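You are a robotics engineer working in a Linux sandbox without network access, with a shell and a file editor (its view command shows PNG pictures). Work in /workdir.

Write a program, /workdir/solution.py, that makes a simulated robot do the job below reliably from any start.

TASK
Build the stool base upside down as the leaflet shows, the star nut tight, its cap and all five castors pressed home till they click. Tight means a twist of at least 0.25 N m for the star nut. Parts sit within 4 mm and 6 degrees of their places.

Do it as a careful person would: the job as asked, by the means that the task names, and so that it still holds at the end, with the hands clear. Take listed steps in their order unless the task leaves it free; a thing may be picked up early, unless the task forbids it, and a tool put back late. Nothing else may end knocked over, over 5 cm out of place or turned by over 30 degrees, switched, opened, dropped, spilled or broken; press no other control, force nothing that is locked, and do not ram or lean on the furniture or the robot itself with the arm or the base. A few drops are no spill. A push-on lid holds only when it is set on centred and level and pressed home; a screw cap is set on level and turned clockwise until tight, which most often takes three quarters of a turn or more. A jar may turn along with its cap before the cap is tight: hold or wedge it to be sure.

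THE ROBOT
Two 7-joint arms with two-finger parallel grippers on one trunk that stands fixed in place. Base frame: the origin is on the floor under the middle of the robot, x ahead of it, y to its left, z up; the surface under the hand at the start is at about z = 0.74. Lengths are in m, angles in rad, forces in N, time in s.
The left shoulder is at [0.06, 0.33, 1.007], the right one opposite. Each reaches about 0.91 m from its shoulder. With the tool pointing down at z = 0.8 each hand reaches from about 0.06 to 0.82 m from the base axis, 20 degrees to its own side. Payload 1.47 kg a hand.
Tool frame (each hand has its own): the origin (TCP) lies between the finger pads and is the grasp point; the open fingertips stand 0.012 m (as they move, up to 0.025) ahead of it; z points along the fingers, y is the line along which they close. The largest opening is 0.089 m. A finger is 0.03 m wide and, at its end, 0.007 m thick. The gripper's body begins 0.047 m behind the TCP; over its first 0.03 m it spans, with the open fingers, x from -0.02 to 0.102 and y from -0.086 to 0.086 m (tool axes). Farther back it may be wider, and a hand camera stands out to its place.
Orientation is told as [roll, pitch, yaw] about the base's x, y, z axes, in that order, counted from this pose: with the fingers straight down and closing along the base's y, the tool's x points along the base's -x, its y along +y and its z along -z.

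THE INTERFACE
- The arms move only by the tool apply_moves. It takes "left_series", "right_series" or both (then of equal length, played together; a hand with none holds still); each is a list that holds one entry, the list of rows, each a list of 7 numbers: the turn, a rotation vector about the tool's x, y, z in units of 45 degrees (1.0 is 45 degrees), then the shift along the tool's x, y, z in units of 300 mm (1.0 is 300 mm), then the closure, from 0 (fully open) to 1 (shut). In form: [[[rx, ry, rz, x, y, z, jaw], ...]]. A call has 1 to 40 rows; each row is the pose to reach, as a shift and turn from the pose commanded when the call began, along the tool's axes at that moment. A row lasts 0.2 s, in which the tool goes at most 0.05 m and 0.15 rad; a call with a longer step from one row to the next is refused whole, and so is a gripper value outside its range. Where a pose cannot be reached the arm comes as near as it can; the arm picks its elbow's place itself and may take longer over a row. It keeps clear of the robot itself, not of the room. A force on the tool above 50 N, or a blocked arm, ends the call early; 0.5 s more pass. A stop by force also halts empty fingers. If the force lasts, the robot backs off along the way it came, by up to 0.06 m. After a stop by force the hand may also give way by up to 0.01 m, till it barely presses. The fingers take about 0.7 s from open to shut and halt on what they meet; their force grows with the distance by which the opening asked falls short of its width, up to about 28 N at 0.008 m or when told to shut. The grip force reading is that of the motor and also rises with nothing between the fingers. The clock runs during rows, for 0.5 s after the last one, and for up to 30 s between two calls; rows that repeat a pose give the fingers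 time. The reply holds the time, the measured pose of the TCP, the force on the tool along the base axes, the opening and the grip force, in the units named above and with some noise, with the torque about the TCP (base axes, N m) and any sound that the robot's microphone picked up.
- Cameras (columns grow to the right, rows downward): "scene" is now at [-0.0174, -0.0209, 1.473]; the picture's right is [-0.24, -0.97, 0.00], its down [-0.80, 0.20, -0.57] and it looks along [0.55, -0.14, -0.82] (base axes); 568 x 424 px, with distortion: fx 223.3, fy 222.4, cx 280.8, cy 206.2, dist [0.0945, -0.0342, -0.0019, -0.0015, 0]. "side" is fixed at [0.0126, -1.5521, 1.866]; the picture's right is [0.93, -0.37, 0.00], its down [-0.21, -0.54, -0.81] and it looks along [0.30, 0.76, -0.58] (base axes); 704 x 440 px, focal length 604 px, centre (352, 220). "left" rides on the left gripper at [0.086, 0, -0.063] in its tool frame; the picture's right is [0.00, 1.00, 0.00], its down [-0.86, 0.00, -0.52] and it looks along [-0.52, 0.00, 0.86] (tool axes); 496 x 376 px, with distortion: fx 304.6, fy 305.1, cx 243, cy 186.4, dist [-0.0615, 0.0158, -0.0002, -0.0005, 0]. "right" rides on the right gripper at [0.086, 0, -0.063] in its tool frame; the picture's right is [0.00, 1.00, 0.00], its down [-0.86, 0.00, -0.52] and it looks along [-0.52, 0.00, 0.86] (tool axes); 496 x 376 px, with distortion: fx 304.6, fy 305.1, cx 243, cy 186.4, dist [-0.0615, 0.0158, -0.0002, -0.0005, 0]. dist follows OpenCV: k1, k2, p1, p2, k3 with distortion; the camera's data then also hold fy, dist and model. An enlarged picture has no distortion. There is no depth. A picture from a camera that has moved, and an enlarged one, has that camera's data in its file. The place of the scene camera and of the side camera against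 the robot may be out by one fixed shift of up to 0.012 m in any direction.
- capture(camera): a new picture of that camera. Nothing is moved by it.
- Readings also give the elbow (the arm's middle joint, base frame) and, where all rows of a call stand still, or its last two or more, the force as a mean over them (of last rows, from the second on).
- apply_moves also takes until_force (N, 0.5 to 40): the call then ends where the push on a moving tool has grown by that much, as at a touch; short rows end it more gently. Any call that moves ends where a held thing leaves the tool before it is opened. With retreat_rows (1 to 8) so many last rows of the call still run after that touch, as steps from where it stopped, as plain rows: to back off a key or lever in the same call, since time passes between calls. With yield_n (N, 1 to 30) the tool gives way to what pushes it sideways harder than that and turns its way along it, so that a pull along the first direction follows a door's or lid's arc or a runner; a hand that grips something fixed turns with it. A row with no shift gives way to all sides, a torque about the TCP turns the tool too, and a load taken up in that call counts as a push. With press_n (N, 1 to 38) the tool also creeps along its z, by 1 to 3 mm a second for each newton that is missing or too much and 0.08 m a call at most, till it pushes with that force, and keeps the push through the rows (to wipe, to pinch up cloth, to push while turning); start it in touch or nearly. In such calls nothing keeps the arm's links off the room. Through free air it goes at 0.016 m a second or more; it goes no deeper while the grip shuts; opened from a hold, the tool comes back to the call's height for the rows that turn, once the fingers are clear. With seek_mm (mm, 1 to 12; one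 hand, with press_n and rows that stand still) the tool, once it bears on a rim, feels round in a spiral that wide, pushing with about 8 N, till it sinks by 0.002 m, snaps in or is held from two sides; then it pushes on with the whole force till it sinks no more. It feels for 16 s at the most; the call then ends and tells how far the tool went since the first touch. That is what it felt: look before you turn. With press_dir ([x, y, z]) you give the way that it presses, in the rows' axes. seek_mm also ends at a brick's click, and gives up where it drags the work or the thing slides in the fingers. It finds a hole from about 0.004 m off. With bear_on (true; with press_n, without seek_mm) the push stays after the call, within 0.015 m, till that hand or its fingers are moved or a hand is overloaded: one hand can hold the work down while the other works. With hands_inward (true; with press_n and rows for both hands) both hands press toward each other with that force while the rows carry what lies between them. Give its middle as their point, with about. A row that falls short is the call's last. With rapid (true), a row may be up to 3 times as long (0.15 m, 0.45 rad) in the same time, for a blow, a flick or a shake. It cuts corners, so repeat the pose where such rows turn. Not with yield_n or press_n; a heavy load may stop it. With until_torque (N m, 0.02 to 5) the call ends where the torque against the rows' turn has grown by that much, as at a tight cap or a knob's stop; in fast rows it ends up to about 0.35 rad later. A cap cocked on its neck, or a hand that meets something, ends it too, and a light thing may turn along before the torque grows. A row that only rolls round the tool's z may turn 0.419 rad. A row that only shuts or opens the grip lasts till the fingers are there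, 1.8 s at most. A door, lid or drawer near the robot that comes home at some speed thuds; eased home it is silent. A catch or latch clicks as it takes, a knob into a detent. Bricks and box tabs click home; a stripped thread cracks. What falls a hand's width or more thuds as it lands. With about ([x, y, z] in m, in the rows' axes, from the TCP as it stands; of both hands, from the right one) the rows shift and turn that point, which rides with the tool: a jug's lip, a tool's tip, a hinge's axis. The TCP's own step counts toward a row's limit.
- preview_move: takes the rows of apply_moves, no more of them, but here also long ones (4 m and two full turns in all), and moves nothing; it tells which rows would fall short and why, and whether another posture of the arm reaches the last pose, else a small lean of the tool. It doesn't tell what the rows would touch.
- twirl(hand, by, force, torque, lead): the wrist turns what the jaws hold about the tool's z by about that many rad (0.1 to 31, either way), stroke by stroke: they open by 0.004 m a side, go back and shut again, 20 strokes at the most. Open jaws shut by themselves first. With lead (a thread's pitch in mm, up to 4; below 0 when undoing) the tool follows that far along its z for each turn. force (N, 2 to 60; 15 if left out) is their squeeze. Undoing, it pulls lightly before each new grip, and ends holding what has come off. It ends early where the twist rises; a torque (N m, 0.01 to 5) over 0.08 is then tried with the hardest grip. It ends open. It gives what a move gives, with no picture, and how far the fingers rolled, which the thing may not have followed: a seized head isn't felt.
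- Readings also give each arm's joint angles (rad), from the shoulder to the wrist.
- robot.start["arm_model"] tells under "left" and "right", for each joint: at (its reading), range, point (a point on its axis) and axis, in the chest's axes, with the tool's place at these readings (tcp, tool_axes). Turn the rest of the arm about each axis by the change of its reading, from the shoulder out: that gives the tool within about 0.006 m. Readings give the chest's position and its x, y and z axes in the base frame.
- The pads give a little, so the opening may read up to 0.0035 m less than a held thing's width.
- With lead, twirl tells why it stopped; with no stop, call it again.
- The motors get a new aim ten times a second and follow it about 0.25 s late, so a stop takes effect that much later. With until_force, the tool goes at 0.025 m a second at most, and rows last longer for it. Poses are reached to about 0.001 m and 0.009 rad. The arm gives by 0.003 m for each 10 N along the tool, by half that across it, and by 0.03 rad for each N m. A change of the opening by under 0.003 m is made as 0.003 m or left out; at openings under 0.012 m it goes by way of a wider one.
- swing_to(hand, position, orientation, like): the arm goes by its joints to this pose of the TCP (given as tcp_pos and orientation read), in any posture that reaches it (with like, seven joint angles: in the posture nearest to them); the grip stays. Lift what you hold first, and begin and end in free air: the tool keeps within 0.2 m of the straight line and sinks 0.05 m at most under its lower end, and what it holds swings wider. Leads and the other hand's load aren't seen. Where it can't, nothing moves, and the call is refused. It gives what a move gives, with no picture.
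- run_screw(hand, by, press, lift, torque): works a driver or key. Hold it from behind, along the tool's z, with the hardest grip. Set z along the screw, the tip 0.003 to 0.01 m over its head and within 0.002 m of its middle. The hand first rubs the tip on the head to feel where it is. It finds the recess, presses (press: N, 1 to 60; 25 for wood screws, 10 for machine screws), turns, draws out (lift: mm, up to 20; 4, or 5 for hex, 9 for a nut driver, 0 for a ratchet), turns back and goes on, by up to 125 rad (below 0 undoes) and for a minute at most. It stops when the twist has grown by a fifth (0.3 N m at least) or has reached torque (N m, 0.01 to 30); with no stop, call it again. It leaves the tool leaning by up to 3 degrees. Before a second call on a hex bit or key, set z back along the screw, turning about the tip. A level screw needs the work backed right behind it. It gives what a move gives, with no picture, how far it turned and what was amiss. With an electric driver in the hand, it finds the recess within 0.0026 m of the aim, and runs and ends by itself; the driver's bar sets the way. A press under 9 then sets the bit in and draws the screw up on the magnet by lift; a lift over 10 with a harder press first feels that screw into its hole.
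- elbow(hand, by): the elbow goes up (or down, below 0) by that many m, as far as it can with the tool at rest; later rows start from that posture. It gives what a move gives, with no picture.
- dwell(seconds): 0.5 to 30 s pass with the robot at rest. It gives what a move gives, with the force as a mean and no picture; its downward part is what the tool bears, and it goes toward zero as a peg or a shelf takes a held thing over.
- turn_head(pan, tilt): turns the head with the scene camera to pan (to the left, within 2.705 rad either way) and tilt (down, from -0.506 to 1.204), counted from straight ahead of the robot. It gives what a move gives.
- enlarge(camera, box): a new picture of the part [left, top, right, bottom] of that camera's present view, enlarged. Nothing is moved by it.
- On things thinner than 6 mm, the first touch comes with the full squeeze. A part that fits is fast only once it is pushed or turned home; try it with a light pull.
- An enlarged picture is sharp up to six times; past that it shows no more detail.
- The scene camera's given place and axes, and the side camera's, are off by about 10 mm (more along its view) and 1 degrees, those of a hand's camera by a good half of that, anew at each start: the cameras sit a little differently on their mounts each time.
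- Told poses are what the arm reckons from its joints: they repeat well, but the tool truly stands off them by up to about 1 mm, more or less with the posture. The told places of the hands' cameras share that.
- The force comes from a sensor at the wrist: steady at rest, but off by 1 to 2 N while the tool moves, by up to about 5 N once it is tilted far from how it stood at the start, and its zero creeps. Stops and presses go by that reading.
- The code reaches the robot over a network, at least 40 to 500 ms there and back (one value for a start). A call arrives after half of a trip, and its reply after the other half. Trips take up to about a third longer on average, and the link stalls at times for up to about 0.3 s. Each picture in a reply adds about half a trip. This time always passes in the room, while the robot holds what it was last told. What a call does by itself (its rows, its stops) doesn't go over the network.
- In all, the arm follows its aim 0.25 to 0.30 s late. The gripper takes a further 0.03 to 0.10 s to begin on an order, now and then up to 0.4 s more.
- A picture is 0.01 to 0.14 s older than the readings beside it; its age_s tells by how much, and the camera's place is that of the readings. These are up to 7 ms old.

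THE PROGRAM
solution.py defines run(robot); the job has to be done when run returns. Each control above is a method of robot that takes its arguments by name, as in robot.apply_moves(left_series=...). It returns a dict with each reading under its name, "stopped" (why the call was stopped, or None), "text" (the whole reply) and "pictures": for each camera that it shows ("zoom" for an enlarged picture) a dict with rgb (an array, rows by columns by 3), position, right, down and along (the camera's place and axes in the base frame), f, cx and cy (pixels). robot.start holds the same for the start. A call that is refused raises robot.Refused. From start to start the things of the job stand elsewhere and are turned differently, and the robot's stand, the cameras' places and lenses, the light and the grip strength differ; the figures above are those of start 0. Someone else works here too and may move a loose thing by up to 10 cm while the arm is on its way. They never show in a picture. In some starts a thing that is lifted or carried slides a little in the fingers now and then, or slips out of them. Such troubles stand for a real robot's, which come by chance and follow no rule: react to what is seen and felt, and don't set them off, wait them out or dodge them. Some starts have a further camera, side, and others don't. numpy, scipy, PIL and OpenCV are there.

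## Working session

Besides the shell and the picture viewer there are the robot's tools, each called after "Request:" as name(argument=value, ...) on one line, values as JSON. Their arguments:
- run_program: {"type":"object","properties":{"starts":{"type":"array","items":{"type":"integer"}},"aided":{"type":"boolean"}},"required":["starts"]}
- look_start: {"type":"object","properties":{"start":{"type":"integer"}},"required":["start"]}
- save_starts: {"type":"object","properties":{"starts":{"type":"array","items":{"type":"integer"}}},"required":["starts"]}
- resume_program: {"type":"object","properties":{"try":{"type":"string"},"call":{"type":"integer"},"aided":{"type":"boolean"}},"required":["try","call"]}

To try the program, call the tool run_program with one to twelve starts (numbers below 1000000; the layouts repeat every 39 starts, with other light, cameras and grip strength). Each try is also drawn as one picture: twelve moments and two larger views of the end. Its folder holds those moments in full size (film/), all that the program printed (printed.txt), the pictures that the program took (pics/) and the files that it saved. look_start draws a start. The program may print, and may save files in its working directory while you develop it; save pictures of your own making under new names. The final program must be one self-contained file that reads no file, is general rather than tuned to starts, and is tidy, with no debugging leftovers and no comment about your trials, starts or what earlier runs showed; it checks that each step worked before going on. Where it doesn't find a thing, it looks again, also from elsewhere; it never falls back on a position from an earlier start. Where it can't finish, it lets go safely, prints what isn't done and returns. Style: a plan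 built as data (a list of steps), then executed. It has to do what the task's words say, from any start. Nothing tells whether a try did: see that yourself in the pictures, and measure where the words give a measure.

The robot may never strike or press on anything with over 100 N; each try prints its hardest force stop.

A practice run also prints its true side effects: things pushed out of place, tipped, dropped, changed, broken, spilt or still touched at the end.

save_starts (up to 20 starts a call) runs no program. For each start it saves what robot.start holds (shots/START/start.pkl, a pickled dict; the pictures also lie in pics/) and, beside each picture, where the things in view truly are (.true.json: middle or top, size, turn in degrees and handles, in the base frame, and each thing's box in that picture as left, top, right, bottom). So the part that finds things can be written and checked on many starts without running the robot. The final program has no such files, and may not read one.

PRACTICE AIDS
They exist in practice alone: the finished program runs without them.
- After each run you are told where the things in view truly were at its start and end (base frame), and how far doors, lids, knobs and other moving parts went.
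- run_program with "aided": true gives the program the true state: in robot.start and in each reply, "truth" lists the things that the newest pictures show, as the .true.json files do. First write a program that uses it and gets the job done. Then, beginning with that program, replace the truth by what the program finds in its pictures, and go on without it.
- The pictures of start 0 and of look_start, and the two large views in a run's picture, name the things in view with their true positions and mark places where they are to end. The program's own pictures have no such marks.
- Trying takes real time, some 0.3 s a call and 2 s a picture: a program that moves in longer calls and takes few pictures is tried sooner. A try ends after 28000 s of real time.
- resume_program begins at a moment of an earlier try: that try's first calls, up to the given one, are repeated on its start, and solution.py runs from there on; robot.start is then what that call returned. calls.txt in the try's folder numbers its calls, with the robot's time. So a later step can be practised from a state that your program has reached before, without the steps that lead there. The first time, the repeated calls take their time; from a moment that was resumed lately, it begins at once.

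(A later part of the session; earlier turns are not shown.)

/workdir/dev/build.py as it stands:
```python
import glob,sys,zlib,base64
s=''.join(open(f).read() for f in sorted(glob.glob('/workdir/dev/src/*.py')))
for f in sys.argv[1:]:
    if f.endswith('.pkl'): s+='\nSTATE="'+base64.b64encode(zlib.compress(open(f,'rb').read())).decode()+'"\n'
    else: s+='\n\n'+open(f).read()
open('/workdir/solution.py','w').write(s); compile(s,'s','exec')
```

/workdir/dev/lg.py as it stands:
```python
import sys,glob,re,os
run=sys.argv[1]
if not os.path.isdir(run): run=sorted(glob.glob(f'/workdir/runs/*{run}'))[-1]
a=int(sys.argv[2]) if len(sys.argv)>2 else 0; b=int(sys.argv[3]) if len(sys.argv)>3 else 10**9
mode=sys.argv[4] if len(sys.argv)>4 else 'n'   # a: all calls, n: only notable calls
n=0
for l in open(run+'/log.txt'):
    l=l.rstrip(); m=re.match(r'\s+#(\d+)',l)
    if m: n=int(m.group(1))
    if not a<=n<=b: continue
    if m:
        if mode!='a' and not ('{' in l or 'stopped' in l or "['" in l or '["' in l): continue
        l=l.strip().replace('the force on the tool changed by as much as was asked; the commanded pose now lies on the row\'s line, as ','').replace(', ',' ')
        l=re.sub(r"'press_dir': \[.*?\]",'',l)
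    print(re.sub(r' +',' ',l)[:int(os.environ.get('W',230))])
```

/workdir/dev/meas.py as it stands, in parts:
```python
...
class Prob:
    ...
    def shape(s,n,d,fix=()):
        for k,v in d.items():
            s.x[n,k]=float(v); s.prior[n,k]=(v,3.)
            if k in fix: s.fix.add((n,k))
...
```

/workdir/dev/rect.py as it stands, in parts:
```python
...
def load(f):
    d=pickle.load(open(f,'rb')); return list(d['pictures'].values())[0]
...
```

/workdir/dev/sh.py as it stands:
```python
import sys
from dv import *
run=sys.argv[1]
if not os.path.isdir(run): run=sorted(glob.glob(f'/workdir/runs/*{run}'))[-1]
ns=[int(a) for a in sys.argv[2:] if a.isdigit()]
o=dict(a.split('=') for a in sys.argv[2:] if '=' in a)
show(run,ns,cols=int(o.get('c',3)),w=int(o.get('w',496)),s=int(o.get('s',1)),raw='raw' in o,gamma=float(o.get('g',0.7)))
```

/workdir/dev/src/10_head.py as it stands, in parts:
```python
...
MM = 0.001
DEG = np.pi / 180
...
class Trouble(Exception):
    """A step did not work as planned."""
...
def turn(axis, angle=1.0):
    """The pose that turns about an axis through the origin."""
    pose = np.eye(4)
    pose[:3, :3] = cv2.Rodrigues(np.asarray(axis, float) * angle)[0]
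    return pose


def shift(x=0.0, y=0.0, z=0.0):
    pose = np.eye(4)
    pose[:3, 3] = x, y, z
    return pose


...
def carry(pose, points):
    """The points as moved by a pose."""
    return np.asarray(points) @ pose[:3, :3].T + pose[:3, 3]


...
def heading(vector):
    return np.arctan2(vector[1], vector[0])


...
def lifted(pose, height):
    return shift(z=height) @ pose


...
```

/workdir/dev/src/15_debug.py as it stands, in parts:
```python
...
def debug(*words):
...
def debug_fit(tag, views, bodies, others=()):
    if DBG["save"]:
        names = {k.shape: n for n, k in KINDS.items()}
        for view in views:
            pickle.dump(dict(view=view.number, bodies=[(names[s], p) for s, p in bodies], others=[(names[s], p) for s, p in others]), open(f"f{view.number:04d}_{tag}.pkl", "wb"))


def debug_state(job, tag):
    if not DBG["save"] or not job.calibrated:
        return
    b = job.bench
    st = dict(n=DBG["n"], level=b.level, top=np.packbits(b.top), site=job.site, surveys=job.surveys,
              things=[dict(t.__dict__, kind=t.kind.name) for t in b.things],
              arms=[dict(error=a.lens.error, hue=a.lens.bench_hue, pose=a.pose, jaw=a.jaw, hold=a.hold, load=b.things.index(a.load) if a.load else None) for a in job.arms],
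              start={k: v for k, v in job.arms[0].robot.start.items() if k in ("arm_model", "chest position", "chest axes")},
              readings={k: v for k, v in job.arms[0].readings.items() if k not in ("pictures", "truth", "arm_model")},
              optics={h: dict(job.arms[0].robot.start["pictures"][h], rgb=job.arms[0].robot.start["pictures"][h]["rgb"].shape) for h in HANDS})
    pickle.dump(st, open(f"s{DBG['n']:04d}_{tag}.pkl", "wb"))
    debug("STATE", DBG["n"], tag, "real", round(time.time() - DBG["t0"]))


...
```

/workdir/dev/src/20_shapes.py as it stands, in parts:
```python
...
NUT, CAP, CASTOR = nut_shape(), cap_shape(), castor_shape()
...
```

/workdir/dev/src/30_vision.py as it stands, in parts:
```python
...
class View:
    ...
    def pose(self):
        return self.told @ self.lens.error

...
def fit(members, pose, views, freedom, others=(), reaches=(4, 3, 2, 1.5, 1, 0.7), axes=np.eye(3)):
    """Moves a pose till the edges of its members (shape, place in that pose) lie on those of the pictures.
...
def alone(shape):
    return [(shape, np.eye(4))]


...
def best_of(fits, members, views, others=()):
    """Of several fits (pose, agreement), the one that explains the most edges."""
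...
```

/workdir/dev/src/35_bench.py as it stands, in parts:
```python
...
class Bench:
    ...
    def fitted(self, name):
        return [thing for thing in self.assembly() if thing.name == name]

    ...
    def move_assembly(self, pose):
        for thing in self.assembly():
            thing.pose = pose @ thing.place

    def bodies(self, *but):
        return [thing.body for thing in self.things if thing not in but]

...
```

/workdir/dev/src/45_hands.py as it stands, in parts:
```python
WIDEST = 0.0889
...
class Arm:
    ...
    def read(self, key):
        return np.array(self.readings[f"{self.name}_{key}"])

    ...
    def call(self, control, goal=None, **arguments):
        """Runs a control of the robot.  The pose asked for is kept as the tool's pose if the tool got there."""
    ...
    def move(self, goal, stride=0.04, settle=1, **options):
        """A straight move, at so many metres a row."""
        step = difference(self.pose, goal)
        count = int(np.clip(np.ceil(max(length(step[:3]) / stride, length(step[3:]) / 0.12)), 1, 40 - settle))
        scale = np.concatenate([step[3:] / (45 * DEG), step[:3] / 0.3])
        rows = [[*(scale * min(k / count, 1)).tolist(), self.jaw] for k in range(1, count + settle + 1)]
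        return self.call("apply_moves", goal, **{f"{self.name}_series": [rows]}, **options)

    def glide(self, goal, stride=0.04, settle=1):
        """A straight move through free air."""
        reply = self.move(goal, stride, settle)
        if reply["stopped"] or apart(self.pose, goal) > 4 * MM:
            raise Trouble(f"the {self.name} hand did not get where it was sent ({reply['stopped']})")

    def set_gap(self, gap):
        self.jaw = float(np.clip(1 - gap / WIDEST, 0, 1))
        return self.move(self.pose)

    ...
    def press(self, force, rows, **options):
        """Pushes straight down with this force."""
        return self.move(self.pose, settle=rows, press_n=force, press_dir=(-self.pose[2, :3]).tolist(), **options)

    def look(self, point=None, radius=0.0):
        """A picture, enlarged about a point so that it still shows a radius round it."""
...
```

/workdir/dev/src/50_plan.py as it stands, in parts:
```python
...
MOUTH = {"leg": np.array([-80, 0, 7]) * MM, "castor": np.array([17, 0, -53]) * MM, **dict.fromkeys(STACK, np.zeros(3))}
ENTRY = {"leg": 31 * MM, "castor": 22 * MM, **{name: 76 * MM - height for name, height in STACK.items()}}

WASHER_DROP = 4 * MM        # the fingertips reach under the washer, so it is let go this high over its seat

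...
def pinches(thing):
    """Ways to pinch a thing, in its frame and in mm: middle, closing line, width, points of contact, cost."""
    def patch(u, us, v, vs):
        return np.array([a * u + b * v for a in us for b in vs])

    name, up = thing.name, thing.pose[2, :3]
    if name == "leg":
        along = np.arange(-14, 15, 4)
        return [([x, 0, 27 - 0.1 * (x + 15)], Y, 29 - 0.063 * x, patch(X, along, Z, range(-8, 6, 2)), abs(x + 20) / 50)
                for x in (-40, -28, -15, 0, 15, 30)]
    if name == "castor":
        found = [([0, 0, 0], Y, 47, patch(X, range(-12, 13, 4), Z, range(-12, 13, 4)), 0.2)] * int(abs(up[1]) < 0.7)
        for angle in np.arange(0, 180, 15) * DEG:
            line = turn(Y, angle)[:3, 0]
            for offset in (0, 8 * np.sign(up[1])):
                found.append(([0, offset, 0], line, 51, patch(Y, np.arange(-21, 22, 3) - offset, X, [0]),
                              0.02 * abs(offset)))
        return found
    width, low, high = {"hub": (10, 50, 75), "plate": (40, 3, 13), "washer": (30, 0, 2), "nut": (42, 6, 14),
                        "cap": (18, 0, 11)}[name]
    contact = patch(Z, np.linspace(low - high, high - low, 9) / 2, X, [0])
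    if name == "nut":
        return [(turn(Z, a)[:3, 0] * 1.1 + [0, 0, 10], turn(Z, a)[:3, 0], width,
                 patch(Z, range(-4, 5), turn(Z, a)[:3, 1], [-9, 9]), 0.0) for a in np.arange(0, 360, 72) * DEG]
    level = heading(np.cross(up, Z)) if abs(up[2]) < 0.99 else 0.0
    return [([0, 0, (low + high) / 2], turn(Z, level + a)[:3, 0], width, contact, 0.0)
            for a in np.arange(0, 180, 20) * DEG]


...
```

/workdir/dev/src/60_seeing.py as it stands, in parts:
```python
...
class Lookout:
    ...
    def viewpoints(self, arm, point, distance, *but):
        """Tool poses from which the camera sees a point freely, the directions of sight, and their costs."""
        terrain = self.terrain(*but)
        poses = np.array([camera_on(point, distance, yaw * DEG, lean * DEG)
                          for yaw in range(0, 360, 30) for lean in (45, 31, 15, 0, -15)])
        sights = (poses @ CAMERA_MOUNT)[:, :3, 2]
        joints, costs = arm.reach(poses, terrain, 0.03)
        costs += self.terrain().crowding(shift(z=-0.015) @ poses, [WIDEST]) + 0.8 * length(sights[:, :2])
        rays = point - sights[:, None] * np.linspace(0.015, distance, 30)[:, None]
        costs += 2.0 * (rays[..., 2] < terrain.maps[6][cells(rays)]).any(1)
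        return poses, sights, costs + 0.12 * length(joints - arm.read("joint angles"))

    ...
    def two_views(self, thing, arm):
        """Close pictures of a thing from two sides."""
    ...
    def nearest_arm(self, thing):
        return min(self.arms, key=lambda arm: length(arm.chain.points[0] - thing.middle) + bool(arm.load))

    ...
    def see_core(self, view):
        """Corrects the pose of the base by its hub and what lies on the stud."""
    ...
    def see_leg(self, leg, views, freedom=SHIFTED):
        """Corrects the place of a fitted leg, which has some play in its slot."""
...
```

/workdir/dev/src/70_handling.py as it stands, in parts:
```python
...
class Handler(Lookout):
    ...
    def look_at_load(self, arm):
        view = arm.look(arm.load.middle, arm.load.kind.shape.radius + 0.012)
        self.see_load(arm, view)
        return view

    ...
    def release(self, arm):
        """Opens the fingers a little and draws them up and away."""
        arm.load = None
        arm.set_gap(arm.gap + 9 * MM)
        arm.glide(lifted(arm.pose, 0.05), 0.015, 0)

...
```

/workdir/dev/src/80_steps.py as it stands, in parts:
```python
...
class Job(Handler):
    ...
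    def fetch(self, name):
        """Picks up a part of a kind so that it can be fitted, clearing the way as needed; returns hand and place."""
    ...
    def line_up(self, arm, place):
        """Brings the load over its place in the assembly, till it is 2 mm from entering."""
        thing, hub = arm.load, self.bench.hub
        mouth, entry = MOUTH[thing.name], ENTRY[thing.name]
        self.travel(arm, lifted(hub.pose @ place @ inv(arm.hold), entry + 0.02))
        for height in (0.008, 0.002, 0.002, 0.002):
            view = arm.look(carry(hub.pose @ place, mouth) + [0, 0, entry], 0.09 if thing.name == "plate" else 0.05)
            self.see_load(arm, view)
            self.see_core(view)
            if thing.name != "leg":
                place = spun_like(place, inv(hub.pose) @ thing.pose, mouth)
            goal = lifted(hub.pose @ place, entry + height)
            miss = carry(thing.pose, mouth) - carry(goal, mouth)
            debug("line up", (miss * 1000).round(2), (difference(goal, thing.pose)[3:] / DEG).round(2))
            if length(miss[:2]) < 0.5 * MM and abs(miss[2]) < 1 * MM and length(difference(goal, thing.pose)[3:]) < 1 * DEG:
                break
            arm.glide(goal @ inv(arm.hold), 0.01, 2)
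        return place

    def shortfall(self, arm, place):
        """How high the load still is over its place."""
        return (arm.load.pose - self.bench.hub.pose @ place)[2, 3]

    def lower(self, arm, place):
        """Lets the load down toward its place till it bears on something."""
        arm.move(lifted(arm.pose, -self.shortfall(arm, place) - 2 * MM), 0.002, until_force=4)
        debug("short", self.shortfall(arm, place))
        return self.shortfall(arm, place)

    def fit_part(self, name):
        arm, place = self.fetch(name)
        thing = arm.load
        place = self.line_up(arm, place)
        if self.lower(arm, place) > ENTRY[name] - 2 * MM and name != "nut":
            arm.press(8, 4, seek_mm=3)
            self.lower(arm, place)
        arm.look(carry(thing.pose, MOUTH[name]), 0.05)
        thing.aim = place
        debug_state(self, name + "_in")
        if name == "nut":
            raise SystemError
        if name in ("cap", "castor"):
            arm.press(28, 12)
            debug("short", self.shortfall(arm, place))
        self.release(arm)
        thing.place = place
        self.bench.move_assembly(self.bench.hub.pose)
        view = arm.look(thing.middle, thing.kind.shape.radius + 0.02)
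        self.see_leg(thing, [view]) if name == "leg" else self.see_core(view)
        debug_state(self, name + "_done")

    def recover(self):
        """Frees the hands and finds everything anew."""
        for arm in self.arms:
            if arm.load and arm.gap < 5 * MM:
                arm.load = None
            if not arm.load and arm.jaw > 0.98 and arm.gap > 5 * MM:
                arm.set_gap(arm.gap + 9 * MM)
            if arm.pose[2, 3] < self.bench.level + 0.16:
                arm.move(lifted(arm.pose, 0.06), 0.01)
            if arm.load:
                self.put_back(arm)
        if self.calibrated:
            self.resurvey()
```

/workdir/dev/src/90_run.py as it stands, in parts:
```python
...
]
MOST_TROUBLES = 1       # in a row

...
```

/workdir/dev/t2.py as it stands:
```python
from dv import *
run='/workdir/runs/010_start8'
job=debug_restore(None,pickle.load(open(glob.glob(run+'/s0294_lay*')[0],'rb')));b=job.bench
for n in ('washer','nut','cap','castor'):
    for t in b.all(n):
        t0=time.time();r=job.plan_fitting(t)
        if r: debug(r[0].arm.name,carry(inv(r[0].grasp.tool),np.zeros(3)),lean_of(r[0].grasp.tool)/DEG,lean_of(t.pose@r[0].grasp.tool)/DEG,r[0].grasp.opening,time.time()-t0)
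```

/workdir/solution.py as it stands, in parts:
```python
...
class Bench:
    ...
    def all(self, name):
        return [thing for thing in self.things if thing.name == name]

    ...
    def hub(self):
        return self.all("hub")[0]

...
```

```bash
cd /workdir/dev; sed -i 's/^WASHER_DROP = 4 \* MM /WASHER_DROP = 6 * MM /' src/50_plan.py; python3 t2.py | head -2; python3 - <<'EOF'
import pickle
st=pickle.load(open('/workdir/runs/010_start8/s0294_plate_done.pkl','rb'))
print(st['start']['arm_model']['left']['range'])
s=open('src/80_steps.py').read()
s=s.replace('''        if name == "nut":
            raise SystemError
''','''        if name == "nut":
            nut_test(self, arm, place)
''')
s=s.replace('''        arm.move(lifted(arm.pose, -self.shortfall(arm, place) - 2 * MM), 0.002, until_force=4)
''','''        beyond = -WASHER_DROP + 1 * MM if arm.load.name == "washer" else 2 * MM
        arm.move(lifted(arm.pose, -self.shortfall(arm, place) - beyond), 0.002, until_force=4)
''')
open('src/80_steps.py','w').write(s)
EOF
cat > exp5.py <<'EOF'
def nut_test(job,arm,place):
    def note(r): debug(r['text'].replace('\n',' | ')[-420:]); debug('short',job.shortfall(arm,place),'j7',arm.read('joint angles')[6])
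    note(arm.press(5,4))
    for k in range(2):
        note(arm.move(arm.pose@turn(Z,0.7),press_n=5))
    arm.look(arm.load.middle,0.04)
    for k in range(3):
        r=arm.call('twirl',hand=arm.name,by=6.3,force=15,torque=0.35,lead=1.5); note(r)
        arm.look(arm.load.middle,0.04)
    raise SystemError
EOF
python3 build.py ../runs/010_start8/s0294_plate_done.pkl exp5.py
```

```text
plan washer [0.7557 0.3704 0.7592] 0.4536
left [0.     0.     0.0207] 0 0.003109 0.044 1.431
[[-3.05433, 3.05433], [-2.02458, 2.05949], [-3.05433, 3.05433], [-0.05236, 3.15905], [-3.05433, 3.05433], [-1.65806, 3.10669], [-3.05433, 3.05433]]
```

Request:
resume_program(try="010_start8", call=294)

```text
start 8: the program ran to its end; ended at 647 s after 42 calls; force stops 0; side effects: sb washer is still touched; picture: runs/011_start8/film.png
truly, at the start (base frame, m): base hub middle [0.559, 0.015, 0.778], turned -113.0 degrees; base leg middle [0.391, 0.383, 0.759], turned 93.0 degrees; base leg middle [0.471, 0.421, 0.759], turned 81.0 degrees; base leg middle [0.586, 0.477, 0.759], turned 94.0 degrees; base leg middle [0.687, 0.169, 0.759], turned -99.0 degrees; base leg middle [0.51, 0.162, 0.759], turned 0.0 degrees; clamp plate middle [0.684, -0.413, 0.747], turned -173.0 degrees; hub washer middle [0.754, 0.371, 0.759], turned -85.0 degrees; star nut middle [0.665, 0.333, 0.747], turned 176.0 degrees; thread cap middle [0.758, 0.131, 0.746], turned -139.0 degrees; grey castor middle [0.488, -0.448, 0.764], turned -155.0 degrees; grey castor middle [0.688, -0.132, 0.764], turned 65.0 degrees; grey castor middle [0.405, -0.097, 0.764], turned 89.0 degrees; grey castor middle [0.731, 0.004, 0.764], turned 78.0 degrees; grey castor middle [0.759, -0.124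, 0.764], turned -175.0 degrees; castor block middle [0.496, -0.275, 0.754], turned -90.0 degrees
truly, at the end (base frame, m): base hub middle [0.538, 0.051, 0.778], turned 0.0 degrees; base leg middle [0.661, 0.052, 0.759], turned 1.0 degrees; base leg middle [0.444, -0.02, 0.759], turned -144.0 degrees; base leg middle [0.576, 0.165, 0.759], turned 73.0 degrees; base leg middle [0.442, 0.121, 0.777], turned 144.0 degrees; base leg middle [0.578, -0.064, 0.759], turned -72.0 degrees; clamp plate middle [0.541, 0.051, 0.809], turned -91.0 degrees; hub washer middle [0.541, 0.051, 0.836], turned 139.0 degrees; star nut middle [0.665, 0.333, 0.747], turned 176.0 degrees; grey castor middle [0.488, -0.448, 0.764], turned -155.0 degrees; grey castor middle [0.688, -0.132, 0.764], turned 65.0 degrees; grey castor middle [0.405, -0.097, 0.764], turned 89.0 degrees; grey castor middle [0.731, 0.004, 0.764], turned 78.0 degrees; grey castor middle [0.759, -0.124, 0.764], turned -175.0 degrees; castor block middle [0.496, -0.275, 0.754], turned -90.0 degrees; leaflet middle [0.917, 0.093, 0.873], turned -86.0 degrees
lay the washer on the plate: the right hand did not get where it was sent (None)
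lay the washer on the plate: the base is not where it was seen
not done: ['lay the washer on the plate', 'screw on the star nut', 'press on the cap', 'press in the five castors']
```

```bash
cd /workdir/dev; W=200 python3 lg.py 011_start8 0 400 a | head -60;  W=200 python3 lg.py 010_start8 290 297 a
```

```text
STATE 294 lay_the_washer_o real 339
plan washer [0.7557 0.3704 0.7592] 0.4536
#295 t=566.3 l apply [0.2798 0.5597 1.0601] F [0.3 -0.1 -0.1] M [0.0 0.02 0.0] gap 0.0885 0.1
#296 t=567.6 r apply [0.5408 0.051 0.9038] F [0.5 0.1 -0.2] M [-0.01 0.08 0.0] gap 0.0484 0.1
TROUBLE lay the washer on the plate the right hand did not get where it was sent (None)
#297 t=570.5 r swing [0.2798 -0.5602 1.06] F [0.6 0.1 -0.7] M [-0.02 0.06 -0.01] gap 0.0484 0
#298 t=573.4 l swing [0.375 0.1602 1.0645] F [0.1 0.1 0.2] M [-0.03 0.02 -0.01] gap 0.0885 0
#299 look l [ 1.1 0.7 0.3 -1.2 1.1 0. ]
#300 t=576.0 l swing [0.6556 0.16 1.0643] F [0.1 0.1 0.2] M [-0.02 0.02 -0.01] gap 0.0885 0
#301 look l [ 1.4 0.4 -0.1 0.9 5.1 -0.1]
#302 t=578.6 l swing [0.6555 0.4403 1.0643] F [-0.1 0.0 0.1] M [0.0 -0.01 0.01] gap 0.0885 0
#303 look l [1.3 0.1 0. 2.7 0.6 0.3]
#304 t=581.4 l swing [0.3753 0.4398 1.0641] F [0.0 -0.2 0.4] M [0.01 0.02 0.02] gap 0.0885 0.1
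#305 look l [ 1.2 0.2 0.2 -0. -0. -0.1]
#306 t=583.7 l swing [0.2803 0.5602 1.0607] F [0.4 -0.1 0.1] M [0.01 0.04 0.0] gap 0.0885 0.1
#307 t=585.5 r apply [0.28 -0.56 1.0604] F [0.5 0.1 -0.3] M [-0.04 0.07 -0.01] gap 0.0885 0.1
#308 t=587.2 r swing [0.3757 -0.4398 1.064] F [0.8 -0.1 -0.9] M [0.0 0.06 0.0] gap 0.0885 0.1
#309 look r [ 0.4 -0.6 0.2 1.5 2.9 1.5]
#310 t=590.8 r swing [0.6547 -0.4406 1.0638] F [0.2 0.1 -0.4] M [-0.03 0.03 0.0] gap 0.0885 0.1
#311 look r [ 0.3 -0.8 0. -0. 1.7 -0.4]
#312 t=593.3 r swing [0.6538 -0.1401 1.0642] F [0.4 0.2 -0.5] M [-0.01 0.03 0.0] gap 0.0885 0
#313 look r [ 1.3 -0.7 0.2 0.7 1.5 0.3]
#314 t=596.0 r swing [0.3742 -0.1404 1.0645] F [0.4 0.1 -0.2] M [-0.02 0.05 0.0] gap 0.0885 0.1
#315 look r [ 0. -0.8 0.1 0.1 1.5 0. ]
resurvey [-1. 0.9 0. 0.1 0.1 4.2] 0.3666
found castor [ 0.4826 -0.4359 0.7636] 1.16 90
found castor [ 0.7017 -0.1377 0.7636] 1.11 90
found castor [ 0.4195 -0.0958 0.7636] 1.03 90
found castor [ 0.7583 -0.1094 0.7635] 1.01 90
found castor [0.7462 0.0012 0.7636] 1.01 90
found castor [0.8481 0.6563 0.7635] 0.56 90
found castor [0.4381 0.6733 0.7635] 0.54 90
found nut [0.6662 0.3324 0.7469] 1.19 0
found washer [0.7558 0.3708 0.7593] 1.47 0
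found washer [0.7571 0.1295 0.7409] 0.25 0
found cap [0.7588 0.1308 0.7459] 1.4 0
found block [ 0.5 -0.276 0.7539] 0.96 0
found peg board [0.75 0.434 0.7439] 0.89 0
STATE 315 lay_the_washer_o real 392
plan washer [0.7558 0.3708 0.7593] 0.2083
#316 t=612.8 r swing [0.28 -0.5593 1.0601] F [0.2 -0.1 -0.6] M [-0.01 0.01 0.01] gap 0.0885 0.1
#317 t=615.4 l swing [0.7157 0.3701 0.8639] F [0.1 0.0 0.1] M [-0.03 0.01 -0.01] gap 0.0885 0
#318 t=616.7 l apply [0.7144 0.3718 0.8385] F [0.0 0.3 0.2] M [-0.05 0.0 -0.03] gap 0.0885 0.1
#319 look l [ 0.7 -0.7 -0.1 -2. 1. 2.3]
#320 t=618.5 l apply [0.7139 0.3706 0.8623] F [0.1 -0.2 0.2] M [0.0 0.02 0.01] gap 0.0885 0.1
#321 t=621.5 l swing [0.7415 0.3455 0.8607] F [0.0 -0.2 0.0] M [0.01 0.0 -0.01] gap 0.0885 0.2
#322 t=622.8 l apply [0.7415 0.3459 0.8438] F [0.2 0.1 0.2] M [-0.03 0.03 0.0] gap 0.0885 0
#323 look l [-0.1 -0.7 -0.3 5.4 3.7 3.8]
examine washer [0.7554 0.3703 0.7595] 0 0.7307
 leaning [0.7553 0.3701 0.7599] 1 0.7575
plan washer [0.7554 0.3703 0.7595] 0.1986
pick washer left cost 0.1986 lean 0.003403 0 open 0.044 [0. 0. 0.0207]
#324 t=625.8 l apply [0.7416 0.3464 0.8609] F [0.2 0.3 -0.2] M [-0.03 0.02 0.0] gap 0.0885 0.1
#325 t=629.5 l swing [0.7559 0.3705 0.8578] F [0.2 -0.3 0.2] M [0.01 0.01 -0.02] gap 0.0885 0.1
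#326 t=630.9 l apply [0.7547 0.3695 0.839] F [0.0 -0.1 0.4] M [0.0 0.0 -0.01] gap 0.0885 0
#327 look l [0.5 0.6 0.3 1.3 1.2 2.4]
hover [-0.74 -0.28 -0.59 0.07 -0.13 0.01] 0.7303
#328 t=633.1 l apply [0.7535 0.3698 0.8285] F [0.0 0.2 0.2] M [-0.04 0.01 -0.01] gap 0.044 0
#329 t=636.5 l apply {'until_force': 6} [0.7539 0.3701 0.7793] F [0.1 -0.3 0.3] M [0.02 0.02 -0.01] gap 0.044 0.1
#330 t=638.0 l apply [0.7538 0.3702 0.7793] F [-0.1 0.0 0.1] M [-0.03 -0.01 -0.01] gap 0.0297 28.1
#290 t=570.2 r apply {'until_force': 4} [0.5411 0.051 0.8064] F [0.3 0.1 -2.3] M [0.03 0.0 0.01] gap 0.0395 28.1 stopped in row 22 (right hand): far along as the tool got
short 0.0008056
#291 look r [ 0.9 0.1 0. -0.4 1.8 -0.6]
STATE 291 plate_in real 579
#292 t=572.3 r apply [0.5412 0.051 0.8064] F [0.1 0.0 -0.8] M [0.02 0.02 0.0] gap 0.0484 0.1
#293 t=574.0 r apply [0.5412 0.0514 0.8559] F [0.2 0.2 -0.8] M [-0.03 0.04 0.0] gap 0.0484 0.1
#294 look r [ 0.1 0.3 0.3 -0.3 -0.2 0. ]
assembly [-0.58 0.08 0.02 0.07 0.02 -0.74] 0.5871
STATE 294 plate_done real 584
STATE 294 lay_the_washer_o real 584
plan washer [0.7557 0.3704 0.7592] None
#295 t=577.4 l apply [0.28 0.5602 1.06] F [0.2 -0.1 0.1] M [0.01 0.02 0.0] gap 0.0888 0
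#296 t=578.7 r apply [0.541 0.051 0.8685] F [0.0 0.2 -0.5] M [-0.03 0.01 -0.01] gap 0.0484 0.1
#297 t=581.5 r swing [0.2792 -0.56 1.0601] F [0.3 0.1 -0.3] M [-0.02 0.04 0.0] gap 0.0484 0
```

View /workdir/runs/011_start8/film.png

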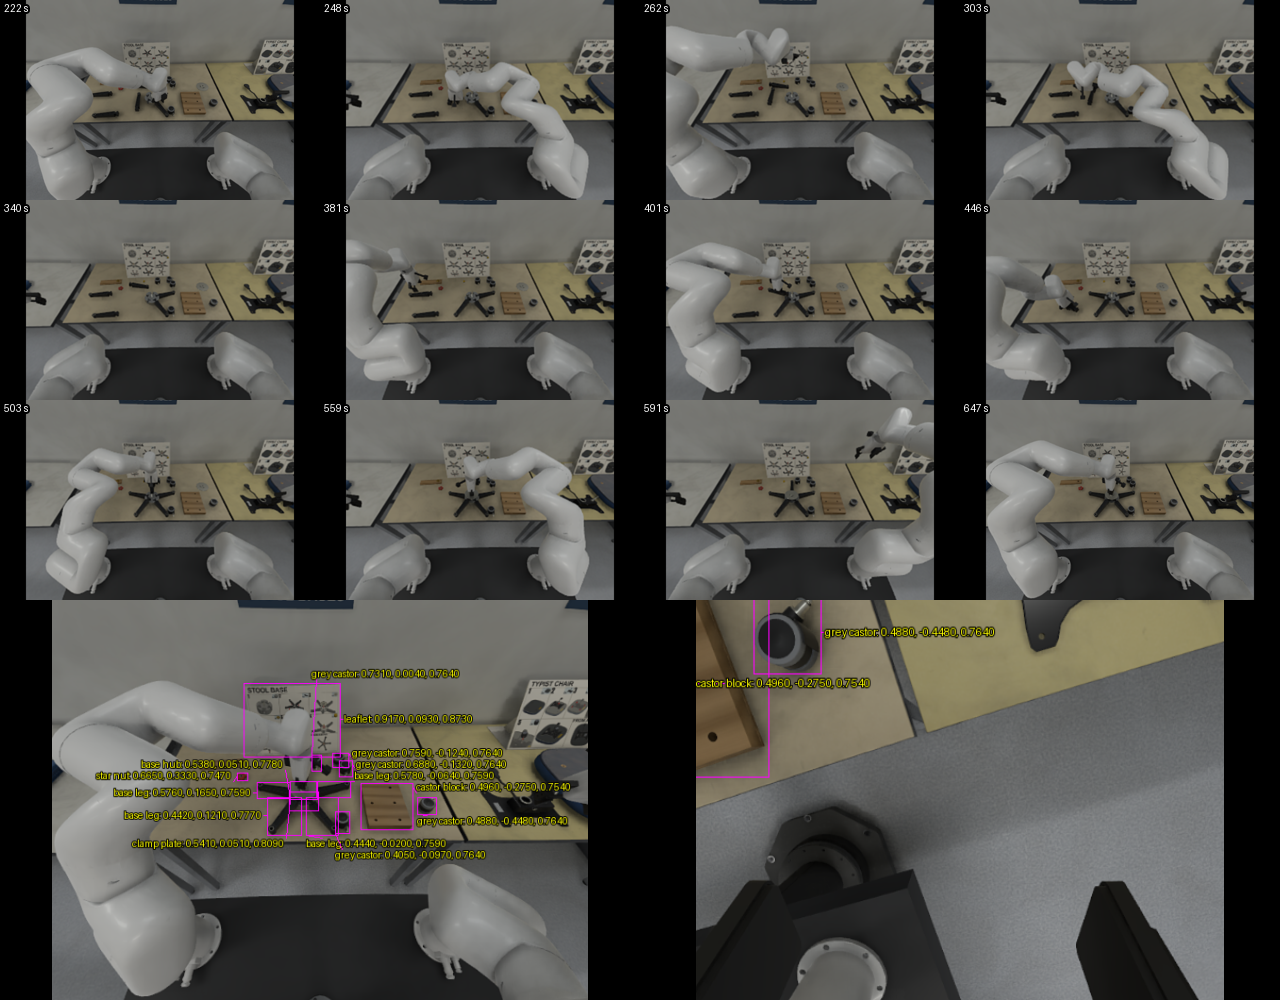

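```bash
cd /workdir/dev
python3 - <<'EOF'
s=open('src/80_steps.py').read()
i=s.index('    def fit_part');j=s.index('    def recover')
s=s[:i]+'''    def fit_part(self, name):
        if name == "castor" and not self.bench.fitted(name):
            for leg in self.bench.all("leg"):
                self.see_leg(leg, self.two_views(leg, self.nearest_arm(leg)))
        arm, place = self.fetch(name)
        thing = arm.load
        place = self.line_up(arm, place)
        allowed = {"washer": WASHER_DROP + 1 * MM, "nut": 1.0, "cap": 1.0, "castor": ENTRY[name] - 3 * MM}.get(name, 2 * MM)
        if self.lower(arm, place) > allowed:
            arm.press(12, 4, seek_mm=3)
            if self.lower(arm, place) > allowed:
                raise Trouble(f"the {name} did not go in")
        arm.look(carry(thing.pose, MOUTH[name]), 0.05)
        thing.aim = place
        debug_state(self, name + "_in")
        if name == "nut":
            nut_test(self, arm, place)
        if name in ("cap", "castor"):
            r = arm.press(28, 15)
            debug(r["text"].replace("\\n", " | ")[-300:], [k for k in r if not k.startswith(("left", "right"))])
            debug("short", self.shortfall(arm, place))
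            self.look_at_load(arm)
            debug("short", self.shortfall(arm, place))
        self.release(arm)
        thing.place = place
        self.bench.move_assembly(self.bench.hub.pose)
        view = arm.look(thing.middle, thing.kind.shape.radius + 0.02)
        if name == "leg":
            self.see_leg(thing, [view])
        elif name != "castor":
            self.see_core(view)
        debug_state(self, name + "_done")

'''+s[j:]
s=s.replace('''            self.see_core(view)
            if thing.name != "leg":''','''            if thing.name != "castor":
                self.see_core(view)
            if thing.name != "leg":''')
open('src/80_steps.py','w').write(s)
s=open('src/90_run.py').read()
s=s.replace("MOST_TROUBLES = 1 ","MOST_TROUBLES = 2 ")
open('src/90_run.py','w').write(s)
EOF
cat > exp5.py <<'EOF'
def nut_test(job,arm,place):
    nut=arm.load
    def note(r): debug('short',job.shortfall(arm,place),'j7',arm.read('joint angles')[6],[k for k in r if not k.startswith(("left", "right"))])
    note(arm.press(5,4))
    for k in range(2):
        note(arm.move(arm.pose@turn(Z,0.7),press_n=5))
    job.look_at_load(arm); note({})
    arm.load=None; rel=nut.pose[2,3]-arm.pose[2,3]; hub=job.bench.hub.pose
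    for k in range(22):
        r=arm.call('twirl',hand=arm.name,by=6.3,force=15,torque=0.35,lead=1.5)
        arm.jaw=1-arm.gap/WIDEST
        debug(r['text'].replace('\n',' | ')[-330:])
        c=hub[:3,3].copy(); c[2]=arm.pose[2,3]+rel
        v=arm.look(c,0.04)
        gs=[shift(*c)@shift(z=dz*MM)@turn(Z,a*DEG) for a in range(0,72,12) for dz in (-3,0,3)]
        p,ag=best_of([fit(alone(NUT),g,[v],np.array([.5*MM,.5*MM,10*MM,.5*DEG,.5*DEG,20*DEG]),job.bench.bodies(nut)) for g in gs],alone(NUT),[v])
        debug_fit('nut',[v],[(NUT,p)])
        debug('nut z',p[2,3]-hub[2,3],'yaw',heading(p[:3,0])/DEG%72,ag,'rel',p[2,3]-arm.pose[2,3]-rel,'off',(p[:2,3]-arm.pose[:2,3])*1000)
        nut.pose=p
        if r['stopped'] or 'twist' in r['text']: break
        if abs(p[2,3]-arm.pose[2,3]-rel)>1.5*MM and ag>0.5: arm.glide(lifted(arm.pose,p[2,3]-arm.pose[2,3]-rel))
    arm.set_gap(0); arm.move(arm.pose@turn(Z,0.4),until_torque=0.4); arm.call('dwell',seconds=1)
EOF
python3 build.py exp5.py
```

```text
(no output)
```

Request:
run_program(starts=[47])

```text
start 47: the program ran to its end; ended at 481 s after 263 calls; force stops 0; side effects: sb leg1 on the floor; picture: runs/012_start47/film.png
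truly, at the start (base frame, m): base hub middle [0.559, 0.016, 0.778], turned -113.0 degrees; base leg middle [0.391, 0.383, 0.759], turned 93.0 degrees; base leg middle [0.471, 0.421, 0.759], turned 81.0 degrees; base leg middle [0.586, 0.477, 0.759], turned 94.0 degrees; base leg middle [0.687, 0.169, 0.759], turned -99.0 degrees; base leg middle [0.51, 0.162, 0.759], turned 0.0 degrees; clamp plate middle [0.684, -0.413, 0.747], turned -173.0 degrees; hub washer middle [0.754, 0.371, 0.759], turned -85.0 degrees; star nut middle [0.665, 0.333, 0.747], turned 176.0 degrees; thread cap middle [0.758, 0.131, 0.746], turned -139.0 degrees; grey castor middle [0.488, -0.448, 0.764], turned -155.0 degrees; grey castor middle [0.688, -0.132, 0.764], turned 65.0 degrees; grey castor middle [0.405, -0.097, 0.764], turned 89.0 degrees; grey castor middle [0.731, 0.004, 0.764], turned 78.0 degrees; grey castor middle [0.759, -0.124, 0.764], turned -175.0 degrees; castor block middle [0.496, -0.275, 0.754], turned -90.0 degrees
truly, at the end (base frame, m): base hub middle [0.539, 0.05, 0.778], turned 0.0 degrees; base leg middle [0.172, 0.3, 0.015], turned -81.0 degrees; base leg middle [0.577, 0.165, 0.759], turned 72.0 degrees; base leg middle [0.578, -0.064, 0.759], turned -72.0 degrees; base leg middle [0.444, 0.12, 0.759], turned 145.0 degrees; base leg middle [0.445, -0.021, 0.759], turned -143.0 degrees; clamp plate middle [0.684, -0.413, 0.747], turned -173.0 degrees; hub washer middle [0.754, 0.371, 0.759], turned -85.0 degrees; star nut middle [0.665, 0.333, 0.747], turned 176.0 degrees; thread cap middle [0.758, 0.131, 0.746], turned -139.0 degrees; grey castor middle [0.488, -0.448, 0.764], turned -155.0 degrees; grey castor middle [0.688, -0.132, 0.764], turned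 65.0 degrees; grey castor middle [0.405, -0.097, 0.764], turned 89.0 degrees; grey castor middle [0.731, 0.004, 0.764], turned 78.0 degrees; grey castor middle [0.759, -0.124, 0.764], turned -175.0 degrees; castor block middle [0.496, -0.275, 0.754], turned -90.0 degrees
drop the five legs into the hub: the right hand did not get where it was sent (stopped in row 3 (right hand): the held thing left the tool; the commanded pose is now the measured one)
drop the five legs into the hub: the left hand did not get where it was sent (stopped in row 3 (left hand): the held thing left the tool; the commanded pose is now the measured one)
drop the five legs into the hub: no leg was found
drop the five legs into the hub: there is no way to take hold of the leg
drop the five legs into the hub: no leg was found
not done: ['drop the five legs into the hub', 'lay the clamp plate on the stud', 'lay the washer on the plate', 'screw on the star nut', 'press on the cap', 'press in the five castors']
```

```bash
cd /workdir/dev; W=150 python3 lg.py 012_start47 44 400 | grep -v -e '^found [cnwbp]' -e '^core' -e '^line up' -e 'until_force.: 6' -e STATE -e '^load'
```

```text
#51 t=109.4 l apply {'until_force': 4} [0.54 0.0502 0.8181] F [-0.1 0.0 -5.4] M [0.0 -0.01 0.0] gap 0.0092 28.1
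#52 t=111.8 l apply {'until_force': 3} [0.5404 0.0504 0.8098] F [-0.3 0.2 -5.0] M [-0.03 -0.03 -0.01] gap 0.0092 27.7 stopped in row 9 (left hand): fa
examine hub [0.5408 0.0501 0.7775] 0 0.8149
 leaning [0.5408 0.05 0.7774] 0 0.8162
plan leg [0.51 0.1613 0.7587] 0.1338
pick leg right cost 0.1338 lean 0.01063 0.008234 open 0.04394 [-0.015 0. 0.0397]
hover [-0.18 1.44 0.32 -0.02 -0.25 -0.03] 0.7604
#69 t=141.9 r apply [0.4948 0.1619 0.8837] F [0.1 0.4 0.2] M [-0.06 0.01 0.0] gap 0 21.2 stopped in row 3 (right hand): the held thing left the tool; 
TROUBLE drop the five legs into the hub the right hand did not get where it was sent (stopped in row 3 (right hand): the held thing left the tool; the
resurvey [ 0.2 0.1 0.1 -0.1 -0.1 0.8] 0.6914
found leg [0.3916 0.3829 0.7586] 1.27 0
found leg [0.6876 0.1685 0.7586] 1.27 0
found leg [0.5864 0.4769 0.7586] 1.19 0
found leg [0.4714 0.4203 0.7586] 1.17 0
found leg [0.5089 0.1615 0.7586] 1.15 0
found leg [0.9171 0.6622 0.7586] 0.36 180
found leg [ 0.747 -0.0458 0.7556] 0.29 90
plan leg [0.5089 0.1615 0.7586] 0.1331
pick leg right cost 0.1331 lean 0.004119 0.001093 open 0.04394 [-0.015 0. 0.0397]
hover [-0.19 1.61 0.35 -0.02 -0.24 -1.28] 0.752
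#109 t=216.3 r apply {'until_force': 4} [0.4574 -0.0106 0.7795] F [0.2 0.8 0.6] M [-0.09 -0.02 0.0] gap 0.0299 28 stopped in row 19 (right hand): far 
short 6.27e-05
leg [ 0.52 0.24 0.17 0.01 -0.09 4.71] 0.6973
plan leg [0.6876 0.1685 0.7586] 0.1329
pick leg left cost 0.1329 lean 0.007626 0.001482 open 0.04394 [-0.015 0. 0.0397]
hover [-0.42 -0.16 0.34 -0.01 -0.1 -0.05] 0.8049
#132 t=251.4 l apply {'until_force': 4} [0.4557 0.1111 0.7802] F [0.2 -0.2 0.2] M [0.06 0.13 -0.02] gap 0.0299 28 stopped in row 19 (left hand): far a
short 0.001011
leg [ 0.25 -0.15 0.25 0. -0.06 5.55] 0.7844
plan leg [0.3916 0.3829 0.7586] 0.1553
pick leg left cost 0.1553 lean 0.002667 0.004156 open 0.04394 [-0.015 0. 0.0397]
hover [-0.36 0.18 0.29 -0. 0.02 -0.29] 0.7803
#147 t=272.0 l apply [0.3922 0.3675 0.8842] F [0.0 -0.1 -0.1] M [0.03 0.02 0.0] gap 0 20.8 stopped in row 3 (left hand): the held thing left the tool;
TROUBLE drop the five legs into the hub the left hand did not get where it was sent (stopped in row 3 (left hand): the held thing left the tool; the c
#148 t=274.0 l apply [0.392 0.3678 0.9447] F [-0.1 0.2 -0.1] M [-0.02 0.0 -0.02] gap 0 21.5 ['heard: thud thud']
resurvey [0.2 0.2 0.1 0.2 0.3 2.7] 0.5596
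found leg [0.4713 0.4204 0.7587] 1.19 0
found leg [0.5866 0.4767 0.7587] 1.07 0
found leg [ 0.7534 -0.0522 0.7556] 0.32 90
found leg [ 0.8081 -0.5465 0.7556] 0.28 90
found leg [ 0.7389 -0.1265 0.7556] 0.25 90
plan leg [0.4713 0.4204 0.7587] 0.1329
pick leg left cost 0.1329 lean 0.007452 0.007714 open 0.04394 [-0.015 0. 0.0397]
hover [-0.38 -0.01 0.09 -0.01 0.08 -0.91] 0.789
#188 t=346.1 l apply {'until_force': 4} [0.5721 0.1498 0.7809] F [0.1 -0.3 0.2] M [0.16 -0.01 0.06] gap 0.0299 27.6 stopped in row 19 (left hand): far
short 0.0008437
leg [ 0.21 -0.29 -0.03 -0.01 0.07 -5.75] 0.7926
plan leg [0.5866 0.4767 0.7587] 0.1335
pick leg left cost 0.1335 lean 0.004747 0.009261 open 0.04394 [-0.015 0. 0.0397]
hover [-0.16 -0.03 0.1 -0.01 0.09 -2.2 ] 0.7821
#214 t=383.1 l apply {'until_force': 4} [0.5729 -0.0498 0.78] F [0.3 -0.7 1.8] M [0.22 0.08 -0.01] gap 0.0299 28.1
short -5.302e-05
leg [ 1.01 -0.29 0.31 0. -0.09 0.08] 0.7841
TROUBLE drop the five legs into the hub no leg was found
resurvey [ 0.4 -0.5 0.1 0. 0.2 4.3] 0.5636
found leg [0.8968 0.6588 0.7556] 0.59 90
found leg [ 0.8637 -0.5441 0.7556] 0.44 90
found leg [ 0.7473 -0.0617 0.7556] 0.31 90
plan leg [0.8968 0.6588 0.7556] None
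examine leg [0.906 0.6749 0.7556] 90 0.3679
 leaning [0.9575 0.6519 0.7278] 89 0.4991
plan leg [0.9575 0.6519 0.7278] None
TROUBLE drop the five legs into the hub there is no way to take hold of the leg
resurvey [-0.1 -0.3 0.1 -0.1 0. 0.2] 0.577
found leg [0.9386 0.672 0.7556] 0.37 90
found leg [ 0.7465 -0.0518 0.7586] 0.29 180
found leg [ 0.7418 -0.1316 0.7556] 0.29 90
TROUBLE drop the five legs into the hub no leg was found
```

```bash
cd /workdir/dev; W=190 python3 lg.py 012_start47 140 149 a;  W=190 python3 lg.py 012_start47 64 71 a; python3 sh.py 012_start47 142 146 68
```

```text
#140 t=261.8 l apply [0.3929 0.3682 0.8398] F [0.0 0.2 0.1] M [-0.02 0.01 0.0] gap 0.0884 0
#141 look l [ 0.2 -0.9 -0.6 -3.3 2.6 -1. ]
hover [-0.36 0.18 0.29 -0. 0.02 -0.29] 0.7803
#142 t=264.1 l apply [0.3915 0.3682 0.8295] F [0.0 0.0 0.1] M [0.01 0.01 0.0] gap 0.044 0
#143 t=267.1 l apply {'until_force': 6} [0.3921 0.3685 0.7796] F [-0.1 0.2 0.3] M [-0.02 0.0 0.0] gap 0.044 0
#144 t=268.4 l apply [0.3921 0.3685 0.7797] F [0.0 0.0 0.4] M [-0.13 -0.01 0.0] gap 0.0299 27.2
#145 t=270.3 l apply [0.3921 0.3677 0.8148] F [0.1 -0.1 -1.2] M [0.01 0.03 0.0] gap 0.0299 27.8
#146 look l [-0. -0.6 0.1 4.4 3.1 4.9]
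load [ 0.53 0.28 -0.46 0.46 -5.08 -10.82] 0.7652
#147 t=272.0 l apply [0.3922 0.3675 0.8842] F [0.0 -0.1 -0.1] M [0.03 0.02 0.0] gap 0 20.8 stopped in row 3 (left hand): the held thing left the tool; the commanded pose is now the measured 
TROUBLE drop the five legs into the hub the left hand did not get where it was sent (stopped in row 3 (left hand): the held thing left the tool; the commanded pose is now the measured one)
#148 t=274.0 l apply [0.392 0.3678 0.9447] F [-0.1 0.2 -0.1] M [-0.02 0.0 -0.02] gap 0 21.5 ['heard: thud thud']
#149 t=275.7 l apply [0.392 0.3679 0.9446] F [-0.1 0.2 -0.1] M [-0.02 0.0 -0.02] gap 0.0889 0
#64 t=133.8 r apply [0.4953 0.1625 0.829] F [0.1 0.3 0.4] M [-0.05 0.0 -0.01] gap 0.0444 0.1
#65 t=136.9 r apply {'until_force': 6} [0.4955 0.1626 0.7793] F [0.1 0.3 0.3] M [-0.04 0.0 -0.01] gap 0.0444 0.1
#66 t=138.4 r apply [0.4955 0.1625 0.7793] F [0.2 0.1 0.4] M [0.01 -0.08 0.0] gap 0.0299 28
#67 t=140.3 r apply [0.4951 0.1623 0.8144] F [0.1 0.2 -0.8] M [-0.02 0.01 -0.01] gap 0.0299 28.1
#68 look r [-0. -0.7 0.5 -0.6 2.9 -6.1]
load [ 0.66 0.44 -0.38 4.65 -5.21 5.01] 0.6682
#69 t=141.9 r apply [0.4948 0.1619 0.8837] F [0.1 0.4 0.2] M [-0.06 0.01 0.0] gap 0 21.2 stopped in row 3 (right hand): the held thing left the tool; the commanded pose is now the measured o
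TROUBLE drop the five legs into the hub the right hand did not get where it was sent (stopped in row 3 (right hand): the held thing left the tool; the commanded pose is now the measured one)
#70 t=144.0 r apply [0.4945 0.1617 0.9443] F [0.3 0.4 0.3] M [-0.05 0.04 -0.01] gap 0 21.5
#71 t=147.0 r swing [0.2793 -0.5603 1.0601] F [0.3 0.3 0.7] M [-0.04 0.07 -0.03] gap 0 21.6Traceback (most recent call last):
  File "/workdir/dev/sh.py", line 7, in <module>
    show(run,ns,cols=int(o.get('c',3)),w=int(o.get('w',496)),s=int(o.get('s',1)),raw='raw' in o,gamma=float(o.get('g',0.7)))
    ~~~~^^^^^^^^^^^^^^^^^^^^^^^^^^^^^^^^^^^^^^^^^^^^^^^^^^^^^^^^^^^^^^^^^^^^^^^^^^^^^^^^^^^^^^^^^^^^^^^^^^^^^^^^^^^^^^^^^^^^
  File "/workdir/dev/dv.py", line 23, in show
    v=vv(run,n);bodies=[];others=[]
  File "/workdir/dev/dv.py", line 18, in vv
    z=pickle.load(open(f'{run}/v{n:04d}.pkl','rb'));p=dict(z['picture']);p['rgb']=cv2.imdecode(p['rgb'],1)
                  ~~~~^^^^^^^^^^^^^^^^^^^^^^^^^^^^
FileNotFoundError: [Errno 2] No such file or directory: '/workdir/runs/012_start47/v0142.pkl'
```

View /workdir/dev/m.png

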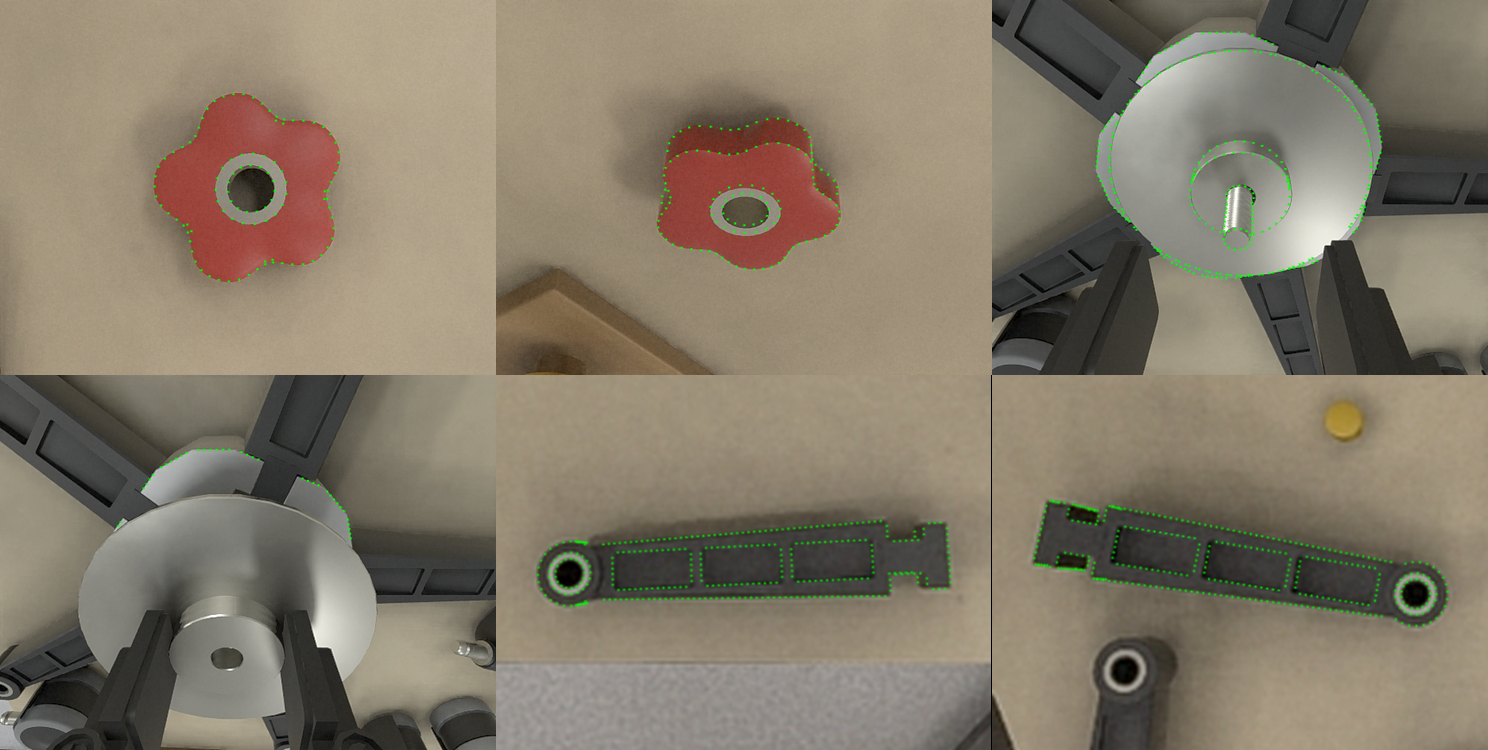

